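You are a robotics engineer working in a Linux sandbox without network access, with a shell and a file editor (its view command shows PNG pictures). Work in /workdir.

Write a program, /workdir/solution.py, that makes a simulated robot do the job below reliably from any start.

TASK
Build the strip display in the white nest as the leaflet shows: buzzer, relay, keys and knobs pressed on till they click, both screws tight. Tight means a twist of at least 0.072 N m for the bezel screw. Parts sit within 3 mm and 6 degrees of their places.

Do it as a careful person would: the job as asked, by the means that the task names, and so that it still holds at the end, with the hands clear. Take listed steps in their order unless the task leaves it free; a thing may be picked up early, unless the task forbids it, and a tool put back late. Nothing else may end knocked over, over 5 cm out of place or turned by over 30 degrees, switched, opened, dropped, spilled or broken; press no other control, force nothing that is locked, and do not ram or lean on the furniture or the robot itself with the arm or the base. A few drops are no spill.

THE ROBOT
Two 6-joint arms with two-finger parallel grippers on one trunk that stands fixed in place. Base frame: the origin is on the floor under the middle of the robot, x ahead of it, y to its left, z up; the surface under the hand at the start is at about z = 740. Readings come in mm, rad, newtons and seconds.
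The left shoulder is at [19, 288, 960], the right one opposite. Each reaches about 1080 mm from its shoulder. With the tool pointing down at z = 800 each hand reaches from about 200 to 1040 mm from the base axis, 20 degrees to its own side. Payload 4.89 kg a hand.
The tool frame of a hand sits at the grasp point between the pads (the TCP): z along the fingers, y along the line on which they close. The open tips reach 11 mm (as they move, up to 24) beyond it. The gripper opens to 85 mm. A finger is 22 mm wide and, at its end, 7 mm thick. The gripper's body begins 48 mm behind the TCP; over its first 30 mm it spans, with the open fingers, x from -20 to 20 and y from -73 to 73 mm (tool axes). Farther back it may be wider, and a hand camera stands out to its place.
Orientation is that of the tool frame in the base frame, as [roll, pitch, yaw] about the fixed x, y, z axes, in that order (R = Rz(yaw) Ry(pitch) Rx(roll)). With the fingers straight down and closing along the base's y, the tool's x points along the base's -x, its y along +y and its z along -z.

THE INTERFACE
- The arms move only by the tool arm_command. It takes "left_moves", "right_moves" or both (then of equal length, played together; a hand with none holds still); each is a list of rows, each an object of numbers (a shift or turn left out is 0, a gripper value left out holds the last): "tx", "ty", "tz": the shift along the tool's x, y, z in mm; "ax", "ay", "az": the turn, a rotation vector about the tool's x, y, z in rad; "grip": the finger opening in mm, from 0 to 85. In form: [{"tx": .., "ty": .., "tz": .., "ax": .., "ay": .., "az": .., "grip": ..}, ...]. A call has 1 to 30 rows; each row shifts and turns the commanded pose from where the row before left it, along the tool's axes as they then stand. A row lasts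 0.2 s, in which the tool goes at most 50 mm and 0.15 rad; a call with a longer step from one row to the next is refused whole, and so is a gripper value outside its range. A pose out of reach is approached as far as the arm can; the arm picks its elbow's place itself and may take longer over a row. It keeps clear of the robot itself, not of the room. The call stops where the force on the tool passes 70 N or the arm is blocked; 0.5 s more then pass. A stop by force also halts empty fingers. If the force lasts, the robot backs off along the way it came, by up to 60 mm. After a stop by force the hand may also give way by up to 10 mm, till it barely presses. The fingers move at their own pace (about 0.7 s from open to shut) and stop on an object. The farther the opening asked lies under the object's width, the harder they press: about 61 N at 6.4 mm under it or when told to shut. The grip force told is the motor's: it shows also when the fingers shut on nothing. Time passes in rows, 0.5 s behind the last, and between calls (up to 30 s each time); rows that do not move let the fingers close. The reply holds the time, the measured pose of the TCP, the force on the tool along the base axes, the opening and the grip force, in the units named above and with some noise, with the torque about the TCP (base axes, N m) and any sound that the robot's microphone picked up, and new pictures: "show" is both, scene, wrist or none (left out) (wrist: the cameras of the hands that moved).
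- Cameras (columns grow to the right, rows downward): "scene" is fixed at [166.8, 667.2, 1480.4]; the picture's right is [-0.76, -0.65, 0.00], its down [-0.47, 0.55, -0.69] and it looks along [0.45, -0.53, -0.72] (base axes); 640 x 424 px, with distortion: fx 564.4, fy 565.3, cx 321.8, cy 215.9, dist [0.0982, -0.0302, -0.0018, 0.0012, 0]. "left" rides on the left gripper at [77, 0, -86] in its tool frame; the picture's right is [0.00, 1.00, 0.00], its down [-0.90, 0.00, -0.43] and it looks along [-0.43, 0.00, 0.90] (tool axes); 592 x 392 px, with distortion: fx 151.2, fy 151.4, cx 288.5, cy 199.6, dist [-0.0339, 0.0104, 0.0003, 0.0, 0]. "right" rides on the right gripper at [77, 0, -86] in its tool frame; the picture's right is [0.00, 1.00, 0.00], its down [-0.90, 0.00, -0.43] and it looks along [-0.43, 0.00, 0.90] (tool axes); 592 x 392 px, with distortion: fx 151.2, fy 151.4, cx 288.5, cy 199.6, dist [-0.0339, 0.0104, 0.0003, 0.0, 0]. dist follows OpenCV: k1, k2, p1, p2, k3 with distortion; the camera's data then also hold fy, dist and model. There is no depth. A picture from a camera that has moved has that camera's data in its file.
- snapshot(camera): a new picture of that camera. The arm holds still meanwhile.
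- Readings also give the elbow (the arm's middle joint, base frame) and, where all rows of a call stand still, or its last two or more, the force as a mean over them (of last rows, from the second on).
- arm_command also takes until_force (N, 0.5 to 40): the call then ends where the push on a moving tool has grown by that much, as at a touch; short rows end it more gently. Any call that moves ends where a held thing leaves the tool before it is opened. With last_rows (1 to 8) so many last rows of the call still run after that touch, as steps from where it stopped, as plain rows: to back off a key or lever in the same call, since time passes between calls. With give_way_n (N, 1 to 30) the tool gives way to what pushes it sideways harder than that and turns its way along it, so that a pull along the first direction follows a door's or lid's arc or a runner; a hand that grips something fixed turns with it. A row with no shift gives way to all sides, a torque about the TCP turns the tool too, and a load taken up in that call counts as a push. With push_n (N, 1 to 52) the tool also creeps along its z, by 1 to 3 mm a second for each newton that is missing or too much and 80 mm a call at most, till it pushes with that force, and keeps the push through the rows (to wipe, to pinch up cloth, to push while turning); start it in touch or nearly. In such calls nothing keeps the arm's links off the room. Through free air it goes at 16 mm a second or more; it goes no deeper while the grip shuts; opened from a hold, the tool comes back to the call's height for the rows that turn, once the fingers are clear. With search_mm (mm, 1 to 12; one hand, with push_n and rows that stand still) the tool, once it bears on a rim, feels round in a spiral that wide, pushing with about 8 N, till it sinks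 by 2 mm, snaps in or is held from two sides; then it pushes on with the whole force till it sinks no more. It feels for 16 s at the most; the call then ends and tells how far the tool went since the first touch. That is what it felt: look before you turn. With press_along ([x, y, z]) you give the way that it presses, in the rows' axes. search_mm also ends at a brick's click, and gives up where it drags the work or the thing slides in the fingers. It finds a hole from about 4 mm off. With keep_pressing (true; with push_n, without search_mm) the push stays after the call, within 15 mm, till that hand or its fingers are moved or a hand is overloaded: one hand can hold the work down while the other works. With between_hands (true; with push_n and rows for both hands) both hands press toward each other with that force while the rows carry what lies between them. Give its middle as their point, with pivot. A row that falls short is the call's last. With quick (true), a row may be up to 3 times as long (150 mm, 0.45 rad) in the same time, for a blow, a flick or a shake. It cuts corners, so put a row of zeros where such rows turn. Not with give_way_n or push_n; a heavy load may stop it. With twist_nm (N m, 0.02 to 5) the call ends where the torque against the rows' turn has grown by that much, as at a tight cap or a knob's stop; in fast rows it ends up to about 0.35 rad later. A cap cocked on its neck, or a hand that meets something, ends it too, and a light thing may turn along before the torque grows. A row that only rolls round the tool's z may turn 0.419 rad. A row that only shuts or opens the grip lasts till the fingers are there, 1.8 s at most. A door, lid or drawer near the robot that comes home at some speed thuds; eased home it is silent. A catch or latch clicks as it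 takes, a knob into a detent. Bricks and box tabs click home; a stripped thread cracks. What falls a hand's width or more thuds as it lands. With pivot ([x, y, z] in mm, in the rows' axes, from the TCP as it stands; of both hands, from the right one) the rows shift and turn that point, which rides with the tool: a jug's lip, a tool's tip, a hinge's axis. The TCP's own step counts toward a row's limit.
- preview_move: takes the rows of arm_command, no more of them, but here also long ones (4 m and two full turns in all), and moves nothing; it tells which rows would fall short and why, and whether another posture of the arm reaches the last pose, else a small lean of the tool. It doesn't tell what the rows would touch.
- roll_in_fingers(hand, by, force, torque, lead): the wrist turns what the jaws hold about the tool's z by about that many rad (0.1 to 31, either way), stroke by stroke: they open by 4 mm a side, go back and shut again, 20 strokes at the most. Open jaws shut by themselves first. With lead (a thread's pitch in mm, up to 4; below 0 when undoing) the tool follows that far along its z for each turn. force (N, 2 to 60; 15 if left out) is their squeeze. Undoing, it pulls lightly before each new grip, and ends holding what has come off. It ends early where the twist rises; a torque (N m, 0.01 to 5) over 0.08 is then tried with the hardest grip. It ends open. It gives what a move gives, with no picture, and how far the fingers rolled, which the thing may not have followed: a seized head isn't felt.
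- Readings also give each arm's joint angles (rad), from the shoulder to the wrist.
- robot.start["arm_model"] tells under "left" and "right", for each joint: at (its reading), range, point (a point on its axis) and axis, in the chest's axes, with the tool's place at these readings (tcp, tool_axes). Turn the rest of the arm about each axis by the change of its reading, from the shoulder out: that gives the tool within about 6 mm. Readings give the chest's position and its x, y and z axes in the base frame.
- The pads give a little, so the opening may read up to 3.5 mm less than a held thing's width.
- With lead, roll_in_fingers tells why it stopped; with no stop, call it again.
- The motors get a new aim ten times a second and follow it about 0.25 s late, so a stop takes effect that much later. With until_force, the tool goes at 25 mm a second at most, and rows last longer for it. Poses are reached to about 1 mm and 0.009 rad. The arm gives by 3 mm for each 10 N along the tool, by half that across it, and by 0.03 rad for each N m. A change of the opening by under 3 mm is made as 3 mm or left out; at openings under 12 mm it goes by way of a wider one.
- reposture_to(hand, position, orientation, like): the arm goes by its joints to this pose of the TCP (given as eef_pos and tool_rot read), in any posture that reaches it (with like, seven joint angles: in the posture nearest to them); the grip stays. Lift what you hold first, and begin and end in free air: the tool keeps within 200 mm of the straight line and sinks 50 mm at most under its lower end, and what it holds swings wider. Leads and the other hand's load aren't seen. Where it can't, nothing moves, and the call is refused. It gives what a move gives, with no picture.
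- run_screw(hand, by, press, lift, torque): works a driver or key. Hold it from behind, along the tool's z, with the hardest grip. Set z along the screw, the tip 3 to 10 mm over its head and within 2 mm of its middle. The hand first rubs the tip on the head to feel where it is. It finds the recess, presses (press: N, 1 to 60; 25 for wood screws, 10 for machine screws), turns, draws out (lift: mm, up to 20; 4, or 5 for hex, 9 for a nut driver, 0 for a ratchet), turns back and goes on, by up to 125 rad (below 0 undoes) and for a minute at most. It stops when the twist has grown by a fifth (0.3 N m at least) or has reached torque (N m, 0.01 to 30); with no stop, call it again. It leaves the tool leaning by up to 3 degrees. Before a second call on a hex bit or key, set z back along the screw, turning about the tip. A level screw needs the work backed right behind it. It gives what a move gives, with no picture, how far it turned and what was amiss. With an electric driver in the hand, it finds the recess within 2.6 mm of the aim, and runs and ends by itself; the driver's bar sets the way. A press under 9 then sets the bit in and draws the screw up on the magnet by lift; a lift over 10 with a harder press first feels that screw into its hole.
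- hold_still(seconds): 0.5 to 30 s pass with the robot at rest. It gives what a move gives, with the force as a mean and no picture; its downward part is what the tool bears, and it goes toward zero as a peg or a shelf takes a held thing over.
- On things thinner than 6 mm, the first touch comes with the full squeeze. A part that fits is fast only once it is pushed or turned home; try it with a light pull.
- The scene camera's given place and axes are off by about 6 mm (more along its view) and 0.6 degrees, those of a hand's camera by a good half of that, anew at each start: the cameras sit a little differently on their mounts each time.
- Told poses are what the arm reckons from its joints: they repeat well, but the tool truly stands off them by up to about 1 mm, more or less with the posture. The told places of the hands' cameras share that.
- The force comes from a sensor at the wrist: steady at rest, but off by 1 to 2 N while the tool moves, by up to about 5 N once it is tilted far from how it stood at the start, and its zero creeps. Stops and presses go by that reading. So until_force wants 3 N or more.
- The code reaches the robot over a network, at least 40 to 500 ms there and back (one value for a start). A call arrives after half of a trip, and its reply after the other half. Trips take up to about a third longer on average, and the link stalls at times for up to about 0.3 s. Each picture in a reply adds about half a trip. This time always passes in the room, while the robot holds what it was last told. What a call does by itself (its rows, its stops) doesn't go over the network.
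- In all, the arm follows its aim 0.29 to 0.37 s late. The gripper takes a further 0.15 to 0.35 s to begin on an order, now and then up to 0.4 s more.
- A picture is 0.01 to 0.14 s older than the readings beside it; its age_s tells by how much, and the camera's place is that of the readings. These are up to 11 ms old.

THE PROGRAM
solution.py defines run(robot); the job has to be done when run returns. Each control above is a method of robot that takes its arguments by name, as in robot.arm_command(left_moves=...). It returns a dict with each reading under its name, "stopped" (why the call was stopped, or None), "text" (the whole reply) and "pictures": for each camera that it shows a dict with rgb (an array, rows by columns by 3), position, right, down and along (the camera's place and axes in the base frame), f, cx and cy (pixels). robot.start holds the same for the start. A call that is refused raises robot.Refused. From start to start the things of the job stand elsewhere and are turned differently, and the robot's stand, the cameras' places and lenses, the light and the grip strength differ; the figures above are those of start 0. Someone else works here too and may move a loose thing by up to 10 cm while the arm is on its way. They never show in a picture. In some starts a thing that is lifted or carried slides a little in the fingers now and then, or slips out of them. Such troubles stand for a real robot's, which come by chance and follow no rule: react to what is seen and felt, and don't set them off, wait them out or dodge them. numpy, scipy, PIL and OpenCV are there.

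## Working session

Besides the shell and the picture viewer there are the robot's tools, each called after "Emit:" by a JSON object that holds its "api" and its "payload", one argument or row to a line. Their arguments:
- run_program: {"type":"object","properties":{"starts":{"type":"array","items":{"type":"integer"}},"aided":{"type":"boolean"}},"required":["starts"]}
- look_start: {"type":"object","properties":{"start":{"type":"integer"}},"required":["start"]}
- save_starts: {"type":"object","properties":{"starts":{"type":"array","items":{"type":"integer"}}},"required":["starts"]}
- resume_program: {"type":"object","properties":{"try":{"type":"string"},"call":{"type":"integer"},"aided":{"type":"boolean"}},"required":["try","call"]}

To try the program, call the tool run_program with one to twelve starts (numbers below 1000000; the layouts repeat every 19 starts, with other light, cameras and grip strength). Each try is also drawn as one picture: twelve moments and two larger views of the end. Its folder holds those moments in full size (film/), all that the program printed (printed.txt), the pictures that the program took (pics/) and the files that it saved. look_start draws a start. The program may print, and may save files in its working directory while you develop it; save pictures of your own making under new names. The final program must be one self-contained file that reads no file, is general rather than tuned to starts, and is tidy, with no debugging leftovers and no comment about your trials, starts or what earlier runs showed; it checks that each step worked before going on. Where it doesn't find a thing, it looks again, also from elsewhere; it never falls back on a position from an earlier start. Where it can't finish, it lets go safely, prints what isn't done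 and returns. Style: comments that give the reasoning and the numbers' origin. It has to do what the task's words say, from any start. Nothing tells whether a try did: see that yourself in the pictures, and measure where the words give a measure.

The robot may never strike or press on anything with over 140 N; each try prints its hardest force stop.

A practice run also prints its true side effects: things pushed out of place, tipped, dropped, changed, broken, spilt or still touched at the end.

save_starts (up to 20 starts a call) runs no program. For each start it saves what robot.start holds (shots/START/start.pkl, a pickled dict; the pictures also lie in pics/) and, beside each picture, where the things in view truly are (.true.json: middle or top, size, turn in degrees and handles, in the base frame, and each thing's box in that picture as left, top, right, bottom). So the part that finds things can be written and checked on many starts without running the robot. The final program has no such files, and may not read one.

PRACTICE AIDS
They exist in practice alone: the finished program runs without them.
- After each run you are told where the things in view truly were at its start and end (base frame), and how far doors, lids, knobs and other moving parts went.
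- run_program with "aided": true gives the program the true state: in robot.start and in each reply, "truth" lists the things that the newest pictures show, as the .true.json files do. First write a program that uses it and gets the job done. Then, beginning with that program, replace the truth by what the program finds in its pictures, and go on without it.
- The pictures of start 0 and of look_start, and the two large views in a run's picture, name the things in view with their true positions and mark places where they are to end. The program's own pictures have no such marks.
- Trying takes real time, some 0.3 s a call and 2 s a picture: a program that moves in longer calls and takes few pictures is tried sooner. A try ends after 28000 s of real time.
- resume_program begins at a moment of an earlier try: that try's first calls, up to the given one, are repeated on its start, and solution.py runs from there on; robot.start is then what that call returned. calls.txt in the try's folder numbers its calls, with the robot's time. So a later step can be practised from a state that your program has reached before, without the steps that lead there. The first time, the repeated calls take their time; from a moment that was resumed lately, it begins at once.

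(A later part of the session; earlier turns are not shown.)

View /workdir/tmp/o.png

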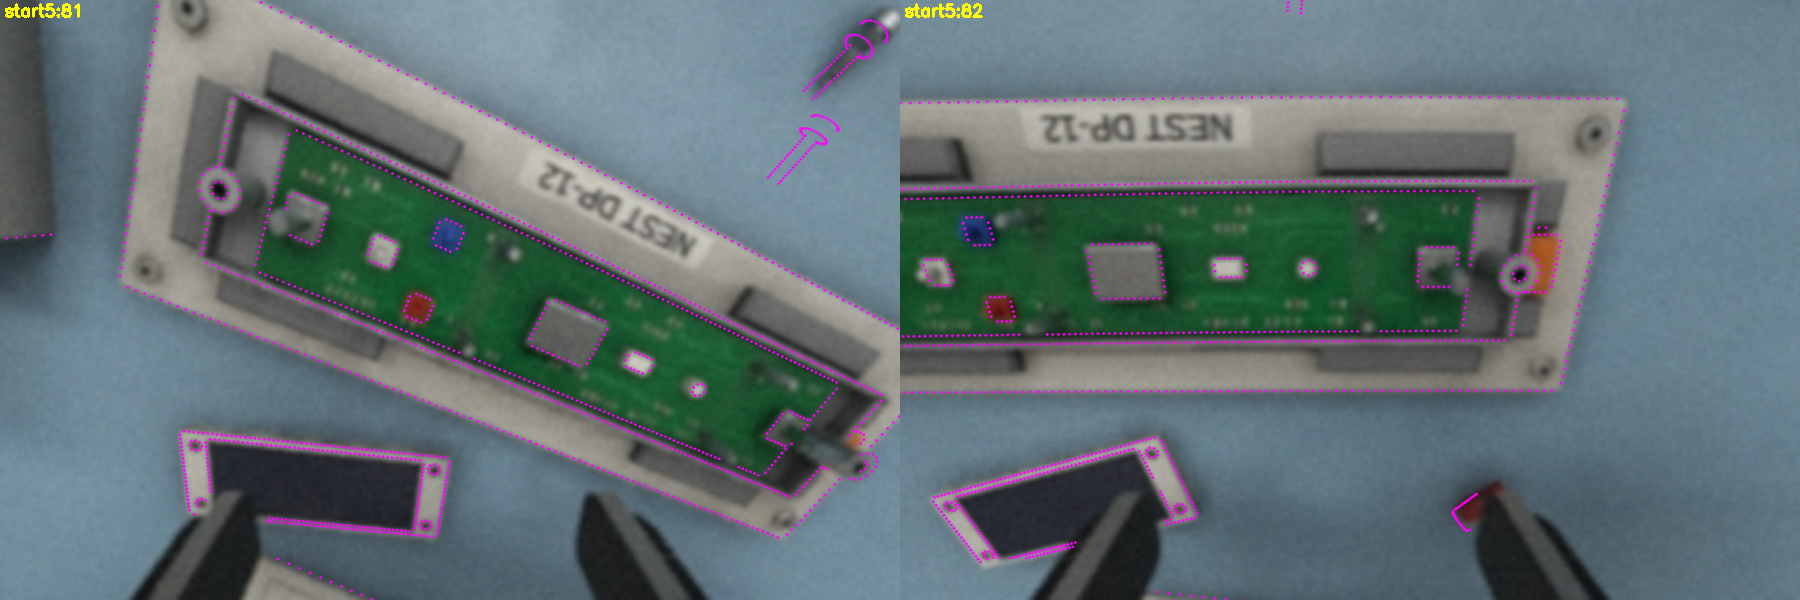

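```bash
cd /workdir && wc -l dev/s*.py
```

```text
   102 dev/s0_head.py
   349 dev/s1_vision.py
   203 dev/s2_parts.py
   336 dev/s3_find.py
   187 dev/s4_arm.py
   148 dev/s5_room.py
   481 dev/s6_hands.py
   443 dev/s7_job.py
  2249 total
```

```bash
cd /workdir && cat dev/s6_hands.py
```

```text
# ----------------------------------------------------------------------------------------------
# Grips
# ----------------------------------------------------------------------------------------------

# A part that stands on its foot: its width between the pads, how high the finger tips stay above its foot, and
# where along its x it may be gripped. The board is gripped by its metal can.
STANDING = {
    "housing": (50.5, 5, (0, -30, 30)), "board": (16, 3.5, (3,)), "screen": (43, 2, (0, -25, 25)),
    "bezel": (58, 10, (0, -50, 50)), "driver": (42, 173, (0,)), "buzzer": (14, 2, (0, -5, 5)),
    "relay": (13, 2, (0, -4, 4)), "spacer": (12, 4, (0, -5, 5, -7, 7)), "knob": (22.6, 3, (0, -5, 5)),
    **{key: (11, 13, (0, -4, 4)) for key in SWITCHES},
}

# A lying part is set upright by a quarter turn of the hand, from this lean one way to the rest of it the other
# way, where the camera still clears the table.
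TILT = math.radians(55)
LEANS = (-0.35, 0.35, -0.55, 0.55, 0.8)     # close to its shoulder, an arm reaches the table only with a leaning hand


@dataclass
class Grip:
    hold: np.ndarray        # the tool's pose in the part's axes
    width: float
    gap: float              # the opening before and after
    cost: float = 0.0


def pinch(width, low, lean=0.0, shift=0.0):
    """The tool's pose over a spot, closing along y and leaning toward x, with the middle of its tips shifted along
    x and their lowest corner that high. The pads are 21.4 mm wide."""
    return at(shift, 0, low + 10.7 * abs(math.sin(lean))) @ pitched(lean) @ DOWN @ at(z=-tip_length(width) - 0.2)


def turns_of(kind):
    """The turns about its z that leave a standing part the same."""
    steps = {"housing": 1, "board": 1, "bezel": 1, "screen": 2, "relay": 2, "driver": 2}.get(kind, 24)
    return [at(yaw=2 * PI * k / steps) for k in range(steps)]


def footprint(kind, rest):
    """The lowest and the highest corner of the box round a part in that pose."""
    corners = apply(rest, box_points(*SHAPES[kind].bounds, 1000))
    return corners.min(0), corners.max(0)


def plain_grips(thing, awkward=False):
    """Grips from above on a thing as it rests, the better ones first.

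    The awkward ones lean, or take a small part endwise or askew; they serve only to move it to a better place."""
    rest = np.eye(4) if thing.upright else LYING[thing.kind]
    start, end = footprint(thing.kind, rest)
    length, width, _ = end - start
    width, low, shifts = STANDING[thing.kind] if thing.upright else (width, 1.2, (0, -6, 6))
    ways = [(at(shift), 0, width, 0, 0.7 * (shift != shifts[0])) for shift in shifts]
    if awkward:
        ways += [(at(shifts[0]), lean, width, 0, 4 * abs(lean)) for lean in LEANS]
    if awkward and thing.radius > 20:
        ways += [(at(share * length), 0, end[1] - start[1], 0, 2) for share in (-0.3, -0.2, 0.2, 0.3)]
    if awkward and thing.radius < 20 and length != width:
        endwise = at((start + end)[0] / 2, yaw=PI / 2)
        ways += [(endwise, lean, length, 0, 2 + 4 * abs(lean)) for lean in (0, *LEANS)]
        ways += [(endwise @ at(shift), 0, length, 0, 2.5) for shift in (-7, 7)]
        # The pads' edges take its last 7 mm, and turn it straight. A screw's shank is only 4 mm thick, and a pad
        # may ride up on it: that is the last resort.
        for x, side in ((start[0], -1), (end[0], 1)):
            span, cost = (4, 14) if (thing.kind, side) == ("screw", -1) else (width, 4)
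            ways += [(at(x - 3.5 * side, yaw=skew) @ at(7.2 * side), 0, span, 8 * abs(skew), cost + 4 * abs(skew))
                     for skew in (0, -0.25, 0.25, -0.5, 0.5)]
    if thing.on_work:       # higher tips keep off what is round it
        ways += [(raised(place, 2.5), *rest_of_way, cost + 0.5) for place, *rest_of_way, cost in ways]
    yaws = (0,) if thing.upright and len(turns_of(thing.kind)) > 1 else (0, PI)
    # Leaning tips reach deepest at one corner, so that corner is brought to 3 mm from the part's middle.
    grips = [Grip(inv(rest) @ place @ at(yaw=yaw) @ pinch(span, low, lean, np.sign(lean) * (3 - 10.7 * math.cos(lean))),
                  span, span + more + spare, cost + 2 * (spare < 10))
             for place, lean, span, more, cost in ways for yaw in yaws for spare in (10, 5)]
    return sorted(grips, key=lambda grip: grip.cost)


def tilted_grip(kind, standing=False):
    """The grip that turns a lying part upright, or a standing one onto its side. A screw is held by its head.

    On a short part the pads' corners stand out, so that it drops the last 2 or 3 mm."""
    start, end = footprint(kind, LYING[kind])
    width = (end - start)[1]
    hold = inv(LYING[kind]) @ pinch(width, 1, TILT, -7.1 if kind == "screw" else -1.1)
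    if standing:
        corner = apply(hold, (10.7, 0, tip_length(width)))[2]
        hold = hold @ at(max(0, 1 - corner) / hold[2, 0])
    return Grip(hold, width, width + 11)


@dataclass
class Plan:
    arm: Arm
    grip: Grip
    start: np.ndarray       # the part's pose, turned so that the grip applies
    goal: np.ndarray
    cost: float


# ----------------------------------------------------------------------------------------------
# Looking, picking up and setting down
# ----------------------------------------------------------------------------------------------

class Hands:
    """The two arms at work in the room. One works at a time, while the other waits at its home."""

    def __init__(self, robot):
        self.robot = robot
        self.arms = [Arm(robot, "left"), Arm(robot, "right")]
        self.room = Room(self.arms)
        self.troubles, self.chance = 0, np.random.default_rng(0)

    def jitter(self, shape=()):
        """Added to costs: the more troubles a step has had, the more it is tried in other ways."""
        return self.troubles * self.chance.random(shape)

    def by_preference(self):
        return sorted(self.arms, key=lambda arm: (arm.mishaps, arm is not self.arm))

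    def go(self, arm, goal, gap=None, look=False, skip=()):
        """Takes the tool to the goal by a clear way, and the fingers to that opening on the way."""
        legs = self.room.route(arm, goal, arm.gap if gap is None else gap, skip)
        if legs is None:
            arm.mishaps += 1
            raise NoWay("no clear way is found")
        if arm is not self.arm:
            self.go(self.arm, self.arm.home)
            self.arm = arm
        up, across, down = legs
        if gap is None or abs(gap - arm.gap) < 2:
            gap = None
        else:
            across += across[-1:] * (6 - len(across))       # the fingers take up to 1.4 s
        return arm.follow(up + across + down, gap, len(up), look)

    def viewpoints(self, arm, point, height, yaws, back, leans):
        """Clear tool poses from which the camera sees a point, the lower and the nearer ones first."""
        gap, now = arm.gap if arm.load else 85, arm.posture(arm.aim[None])[2]
        turns = heading(-arm.aim[:3, 0]) + np.arange(0, 2 * PI, PI / 6) if yaws is None else yaws
        covers = [thing for thing in self.room.large if thing.distance(point[None])[0] > 0]
        for lift, lean, far in product((0, 25, 55, 100, 160, 230), leans, back):
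            eyes = [at(*point[:2], TABLE + height + lift, yaw) @ at(-far * (1 + lift / height)) for yaw in turns]
            tools = np.array([eye @ pitched(lean) @ DOWN @ at(*-arm.mount[:3, 3]) for eye in eyes])
            room = self.room.clearance(arm, tools, gap, travel=True)
            for k in np.argsort(abs(arm.posture(tools)[2] - now) + self.jitter(len(tools))):
                if room[k] > 10 and in_sight(point[None], eyes[k][:3, 3], covers)[0]:
                    yield tools[k], gap

    def look_at(self, point, height=140.0, arms=None, yaws=None, back=(17, 70), leans=(0, -0.45)):
        """A picture of a point, from a camera that stands at least that high over the table, and so far back."""
        for arm in arms or self.by_preference():
            for tool, gap in islice(self.viewpoints(arm, point, height, yaws, back, leans), 3):
                with suppress(NoWay):
                    self.go(arm, tool, gap, look=True)
                    return arm.view
        raise NoWay("a place can't be looked at")

    def notice(self, view):
        """Takes in what a picture shows. A large patch that nothing explains means that a large thing has moved."""
        places = self.room.see(view)
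        for thing in [thing for thing in self.room.large if thing.kind in LARGE]:
            if any(thing.distance(np.r_[place, TABLE][None])[0] < 110 for place in places):
                if place_again(thing, view, self.room.things)[1] < 0.45:
                    self.search(thing.kind, thing.middle)

    def search(self, kind, last):
        """Looks over the table, from where a thing of that kind was last outward, until one shows."""
        places = grid((560, 0), (200, 460), 200, TABLE).reshape(-1, 3) + (0, 60, 0)
        places = [np.r_[last[:2], TABLE]] + sorted((place for place in places if inward(self.room.outline, place) > -20),
                                                   key=lambda place: size(place - last))
        for height in (380,) if kind in LARGE else (240, 180):
            views = []
            for place in places:
                try:
                    views.append(self.look_at(place, height, back=(50, 120)))
                except NoWay:
                    continue
                if kind in LARGE:
                    thing = self.room.find_large(kind, views, middle=place, half=240)
                else:
                    self.notice(views[-1])
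                    thing = self.room.nearest(kind, last)
                if thing:
                    return thing
        return None

    def find_again(self, kind, last):
        """Looks for a large thing that isn't where it was: from three sides round that place, then all over."""
        if kind in STANDING:
            views = []
            for shift in ((50, 0, 0), (-50, 70, 0), (-50, -70, 0)):
                with suppress(NoWay):
                    views.append(self.look_at(np.r_[last[:2], TABLE + 20] + shift, 250))
            self.room.large = [thing for thing in self.room.large if thing.kind != kind]
            thing = find_fallen(last, views, self.room.things)
            if thing:
                return self.room.add(thing)
        self.search(kind, last)

    def find(self, kind, near, arms=None):
        """A thing of that kind on the table, placed by a picture from close above it."""
        for _ in range(10):
            thing = self.room.nearest(kind, near) or self.search(kind, near)
            if thing is None and self.room.doubts:
                self.room.doubts = []       # there is no other, so the doubted ones get a new chance
                continue
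            if thing is None:
                break
            near = thing.middle
            view = self.look_at(near, max(140, 2 * (near[2] - TABLE) + 125), arms)
            if kind in LARGE:
                pose, quality = place_again(thing, view, self.room.things)
                log("  find", kind, (pose - thing.pose)[:2, 3], round(quality, 2))
                if quality < (0.8 if thing.pose[2, 3] == TABLE else 0.6):
                    self.find_again(kind, near)
                    continue
                thing.pose = pose
                self.notice(view)
                return thing
            self.notice(view)
            thing = min((thing for thing in self.room.small if thing.kind == kind and size(thing.middle - near) < 45),
                        key=lambda thing: (thing.hemmed, size(thing.middle - near)), default=None)
            quality = self.place_small(thing, view) if thing else 0
            if quality > 0.6 or (quality and self.room.doubt(thing)):
                return thing
            if quality:
                self.room.doubts.append((kind, thing.middle))
        raise Trouble(f"no {kind} is found on the table")

    def place_small(self, thing, view):
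        """Finds how a small part rests, and gives how well that fits. What fits in no way is noted as a mere lump."""
        best, best_quality = None, 0.0
        covers = [other for other in self.room.things if other is not thing]
        poses = postures(thing.kind, thing.middle, heading(thing.pose[:3, 0 if thing.upright else 2]))
        # From afar, a part is a few pixels wide and any posture fits: then the likeliest one counts.
        enough = 0.8 if size(thing.middle - view.eye) < 220 else 0.55
        # A patch that was partly hidden is off by some mm.
        for pose in (shifted(pose, (x, y, 0)) for pose in poses for x, y in ((0, 0), (4, 0), (-4, 0), (0, 4), (0, -4))):
            pose, quality = place_again(Thing(thing.kind, pose), view, covers)
            if quality > best_quality + 0.05:
                best, best_quality = pose, quality
            if best_quality > enough:
                break
        log("  find", thing.kind, None if best is None else (best[:3, 3], best[:3, 2]), round(best_quality, 2))
        if best_quality > 0.4:
            thing.pose = best
            return best_quality
        self.room.forget(thing)
        self.room.add(Thing("lump", at(*thing.middle[:2], TABLE), 2 * thing.seen_from))
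        return 0

    def costs(self, arm, grip, poses, thing):
        """What speaks against that grip on a part at each of these poses: the less room, the more."""
        tools = np.array(poses) @ grip.hold
        above = np.array([raised(tool, 45) for tool in tools])
        room = np.min([self.room.clearance(arm, tool, gap, [thing])
                       for tool, gap in ((tools, grip.gap), (tools, grip.width), (above, grip.gap))], 0)
        return np.where(room > 0.8, 10 / np.clip(room, 0.8, 10), np.inf), arm.posture(tools)[2]

    def choose(self, thing, grips, goals, then=None, arms=None):
        """The best way to take a thing to one of the goals, where the grip `then` has to suit it too. Or None."""
        starts = [thing.pose @ turn for turn in (turns_of(thing.kind) if thing.upright else [np.eye(4)])]
        best = None
        for arm in arms or self.by_preference():
            now = arm.posture(arm.aim[None])[2]
            later = self.costs(arm, then, goals, thing)[0] - 1 if then else np.zeros(len(goals))
            for grip in grips:
                fixed = grip.cost + 1.5 * (arm is not self.arm) + 3 * arm.mishaps + self.jitter()
                if best and fixed + 2 >= best.cost - 0.5:
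                    continue
                first, first_roll = self.costs(arm, grip, starts, thing)
                if np.isinf(first).all():
                    continue
                last, last_roll = self.costs(arm, grip, goals, thing)
                # Earlier goals are liked a little better, and so are short turns of the wrist.
                cost = (fixed + (first + 0.12 * abs(first_roll - now))[:, None] + last + later
                        + np.linspace(0, 0.2, len(goals)) + 0.12 * abs(first_roll[:, None] - last_roll))
                cost += self.jitter(cost.shape) / 2
                i, j = np.unravel_index(cost.argmin(), cost.shape)
                if cost[i, j] < (best.cost if best else np.inf):
                    best = Plan(arm, grip, starts[i], goals[j], cost[i, j])
        log("  plan", thing.kind, best and (best.arm.side, round(best.grip.cost, 1), round(best.cost, 1)))
        return best

    def take(self, thing, plan):
        """Picks a thing up as planned, after a second look from just above it: it may have been moved."""
        arm, grip = plan.arm, plan.grip
        thing.pose = plan.start
        for _ in range(3):
            tool = thing.pose @ grip.hold
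            self.go(arm, raised(tool, 60 if thing.kind == "driver" else 20), grip.gap, look=True, skip=[thing])
            pose, quality = place_again(thing, arm.view, self.room.things)
            if thing.on_work:
                pose, quality = thing.pose, 1       # on the work, its edges are lost among the others
            if thing.kind == "screw" and size((pose - thing.pose)[:3, 3]) < 5:
                pose = thing.pose                   # the view from above is the truer
            if thing.upright and len(turns_of(thing.kind)) > 4:
                pose[:3, :3] = thing.pose[:3, :3]   # a round part tells no turn
            moved = size((pose @ grip.hold - tool)[:3, 3] if thing.radius > 20 else (pose - thing.pose)[:3, 3])
            log("  take", thing.kind, (pose - thing.pose)[:2, 3], round(quality, 2))
            if moved > 8 or quality < 0.3:
                raise Trouble(f"the {thing.kind} isn't where it was")
            thing.pose, tool = pose, pose @ grip.hold
            if moved < 3:
                break
        else:
            raise Trouble(f"the {thing.kind} doesn't lie still")
        arm.move(raised(tool, 18), 8)
        tilted = tool[2, 2] > -0.7
        touched = arm.move(raised(tool, 3 * tilted), 2.5, until_force=6)
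        if tilted and not touched:
            # A leaning hand's height is known to a millimetre only, and that would become the part's error
            # sideways: the table itself is the measure.
            touched = arm.feel_down(6.5, 5)
            log("  table", arm.pose[2, 3] - tool[2, 3] + 1, touched, arm.force)
            if abs(arm.pose[2, 3] - tool[2, 3] + 1) < 2:
                thing.pose, touched = raised(thing.pose, arm.pose[2, 3] - tool[2, 3] + 1), False
                arm.move(thing.pose @ grip.hold)
        if touched and arm.pose[2, 3] > tool[2, 3] + 1.5:
            raise Trouble(f"the fingers met something beside the {thing.kind}")
        # 6.4 mm under the width gives the full grip; the housing's thin walls get two thirds of it.
        arm.rest(grip=grip.width - (5.5 if thing.kind == "housing" else 7))
        log("  gap", arm.gap, grip.width, arm.force)
        if not -3.5 < arm.gap - grip.width < 2.5:
            arm.rest(grip=grip.gap)
            raise Trouble(f"the fingers didn't shut on the {thing.kind}")
        hold = inv(arm.pose) @ thing.pose
        hold[1, 3] -= apply(hold, grip.hold[:3, 3])[1]      # the pads draw the part to their middle
        self.room.forget(thing)
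        arm.load, arm.hold, thing.pose = thing, hold, arm.pose @ hold
        arm.rise(80 if thing.kind == "driver" else 16, 8)

    def release(self, arm, gap):
        """Opens the fingers. Gives what they held."""
        thing, arm.load = arm.load, None
        arm.rest(grip=gap)
        return thing

    def set_down(self, arm, goal, gap):
        """Sets the load down on the table at that pose."""
        self.go(arm, raised(goal @ inv(arm.hold), 14))
        arm.feel_down(18)
        log("  down", arm.load.kind, arm.load.pose[:3, 3] - goal[:3, 3], arm.force)
        if arm.load.pose[2, 3] > goal[2, 3] + 8:        # up to that, the load has merely slid down in the fingers
            self.room.add(Thing("lump", at(*goal[:2, 3], TABLE), np.inf))
            raise Trouble("something lies in the way")
        thing = self.release(arm, gap)
        thing.pose, thing.seen_from = goal, np.inf
        self.room.add(thing)
        return thing

    def table_goals(self, thing, upright):
        """Poses at free places on the table for a thing, standing or lying."""
        near = (thing.middle + self.room.get("nest").middle) / 2
        spots = self.room.free_spots(near, 25 + 0.3 * thing.radius)
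        spots = np.vstack([spots[:4], spots[4:100:12]])
        goals = [at(*spot, TABLE, yaw) @ (np.eye(4) if upright else LYING[thing.kind])
                 for spot in spots for yaw in np.arange(0, 2 * PI, PI / 4)]
        foot = box_points(*thing.shape.bounds, 12)
        others = [other for other in self.room.things if other is not thing]
        return [goal for goal in goals if thing.radius < 20 or (
            inward(self.room.outline, apply(goal, foot)).min() > 5
            and all(other.distance(apply(goal, foot)).min() > 10 for other in others))]

    def drag(self, thing):
        """Draws a thing 30 mm away from what hems it in, with the shut finger tips on its top."""
        arm, others = self.arm, [other for other in self.room.things if other is not thing]
        middle = thing.middle + 36 * (thing.kind == "bezel") * thing.pose[:3, 0]       # beside the bezel's window
        plumb = middle + np.outer(np.arange(30, -30, -0.5), (0, 0, 1))
        top, rim = plumb[np.argmax(thing.distance(plumb) < 0.5)], apply(thing.pose, box_points(*thing.shape.bounds, 6))
        grip, poses = Grip(pinch(0, 1), 0, 0), [at(*top) @ turn for turn in turns_of("knob")]

        def freedom(way):       # loose small parts give way, so they count less
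            points = np.vstack([rim + step * way for step in (10, 20, 30)])
            rooms = [other.distance(points) + 8 * (other in self.room.small) for other in others]
            return np.minimum(np.min(rooms + [inward(self.room.outline, points)], 0), 20).mean() + self.jitter() / 5

        for way in sorted((turn[:3, 0] for turn in turns_of("knob")), key=freedom, reverse=True)[:8]:
            cost = sum(self.costs(arm, grip, [shifted(pose, step * way) for pose in poses], thing)[0] for step in (0, 15, 30))
            if np.isfinite(cost.min()):
                self.go(arm, raised(poses[cost.argmin()] @ grip.hold, 8), gap=0)
                if arm.feel_down(16):
                    arm.move(shifted(arm.aim, 30 * way), 3, push_n=5)
                log("  drag", thing.kind, top, way, arm.pose[2, 3] - 24 - top[2], arm.force)
                arm.withdraw()
                self.room.forget(thing)
                arm.lost = Thing(thing.kind, shifted(thing.pose, 30 * way))
                return
        arm.mishaps += 1

    def move_aside(self, thing):
        """Takes a thing that can't be gripped as it should to a place where it can."""
        goals = self.table_goals(thing, thing.upright)
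        then = plain_grips(thing)[0] if thing.upright else tilted_grip(thing.kind)
        plan = self.choose(thing, plain_grips(thing, True), goals, then) if goals else None
        if plan is None:
            self.drag(thing)
            raise Trouble(f"the {thing.kind} couldn't be gripped where it was")
        self.take(thing, plan)
        return self.set_down(plan.arm, plan.goal, plan.grip.gap)

    def foot_dimple(self, thing):
        """How plainly a bore shows in a lying part's foot. None where that can't be looked at."""
        try:
            view = self.look_at(apply(thing.pose, (0, 0, -3)), 72, yaws=[heading(thing.pose[:3, 2])], back=(58,), leans=(-0.5, 0))
        except NoWay:
            return None
        thing.pose = place_again(thing, view, self.room.things)[0]
        covers = [other for other in self.room.things if other is not thing]
        plain = view.shows(apply(thing.pose, grid((0, 0), 3, 6, 0).reshape(-1, 3)), covers, 0).all()
        log("  bore", round(dimple(view, thing.pose, BORED[thing.kind]), 2), view.eye[2] - TABLE, plain)
        return dimple(view, thing.pose, BORED[thing.kind]) if plain and size(thing.middle - view.eye) < 190 else None

    def stand_up(self, thing):
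        """Sets a lying part on its foot, or first moves it to where that can be done. Gives the part."""
        if thing.kind in BORED:
            flip = inv(LYING[thing.kind]) @ at(yaw=PI) @ LYING[thing.kind]
            dimples = []
            for _ in range(2):
                thing.pose = thing.pose @ flip
                dimples.append(self.foot_dimple(thing))
                if (dimples[-1] or 0) > 0.3:        # closed ends stay under half of that
                    break
            else:
                other, this = (0.15 if found is None else found for found in dimples)
                if None in dimples and abs(other - this) < 0.1:
                    return self.move_aside(thing)
                if other > this:
                    thing.pose = thing.pose @ flip
        plan = self.choose(thing, [tilted_grip(thing.kind)], self.table_goals(thing, True))
        if plan is None or inward(self.room.outline, thing.middle) < 20:
            return self.move_aside(thing)
        self.take(thing, plan)
        return self.set_down(plan.arm, plan.goal, plan.grip.gap)

    def upside_down(self, thing):
        """Whether the last picture shows a bore in a standing part's top."""
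        if thing.kind not in BORED:
            return False
        found = dimple(self.arm.view, thing.pose @ at(z=thing.shape.bounds[1][2]), BORED[thing.kind])
        log("  top", thing.kind, round(found, 2))
        return found > 0.25

    def lay_down(self, thing):
        """Lays a standing part on its side. Gives the part."""
        plan = self.choose(thing, [tilted_grip(thing.kind, True)], self.table_goals(thing, False))
        if plan is None:
            return self.move_aside(thing)
        self.take(thing, plan)
        return self.set_down(plan.arm, plan.goal, plan.grip.gap)

    def fetch(self, kind, goals):
        """Picks up a part of that kind so that it can go to one of the goals. Gives the plan."""
        near, arms = goals[0][:3, 3], None
        for _ in range(10):
            thing = self.find(kind, near, arms)
            failed_here = self.troubles and self.room.doubt(thing) and thing.radius < 20
            self.room.doubts.append((kind, thing.middle))       # this stays if a trouble comes between
            arms = None
            if failed_here:
                thing = self.move_aside(thing)
            elif not thing.upright and kind != "screw":
                thing = self.stand_up(thing)
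            elif self.upside_down(thing):
                thing = self.lay_down(thing)
            else:
                plan = self.choose(thing, plain_grips(thing) if thing.upright else [tilted_grip(kind)], goals)
                if plan is None or (kind == "screw" and inward(self.room.outline, thing.middle) < 20):
                    thing = self.move_aside(thing)
                elif plan.arm is not self.arm:
                    arms = [plan.arm, self.arm]       # each arm places a thing best by its own camera
                else:
                    self.take(thing, plan)
                    self.room.doubts.pop()
                    return plan
            self.room.doubts.pop()
            near = thing.middle
        raise Trouble(f"the {kind} didn't come to lie as it should")
```

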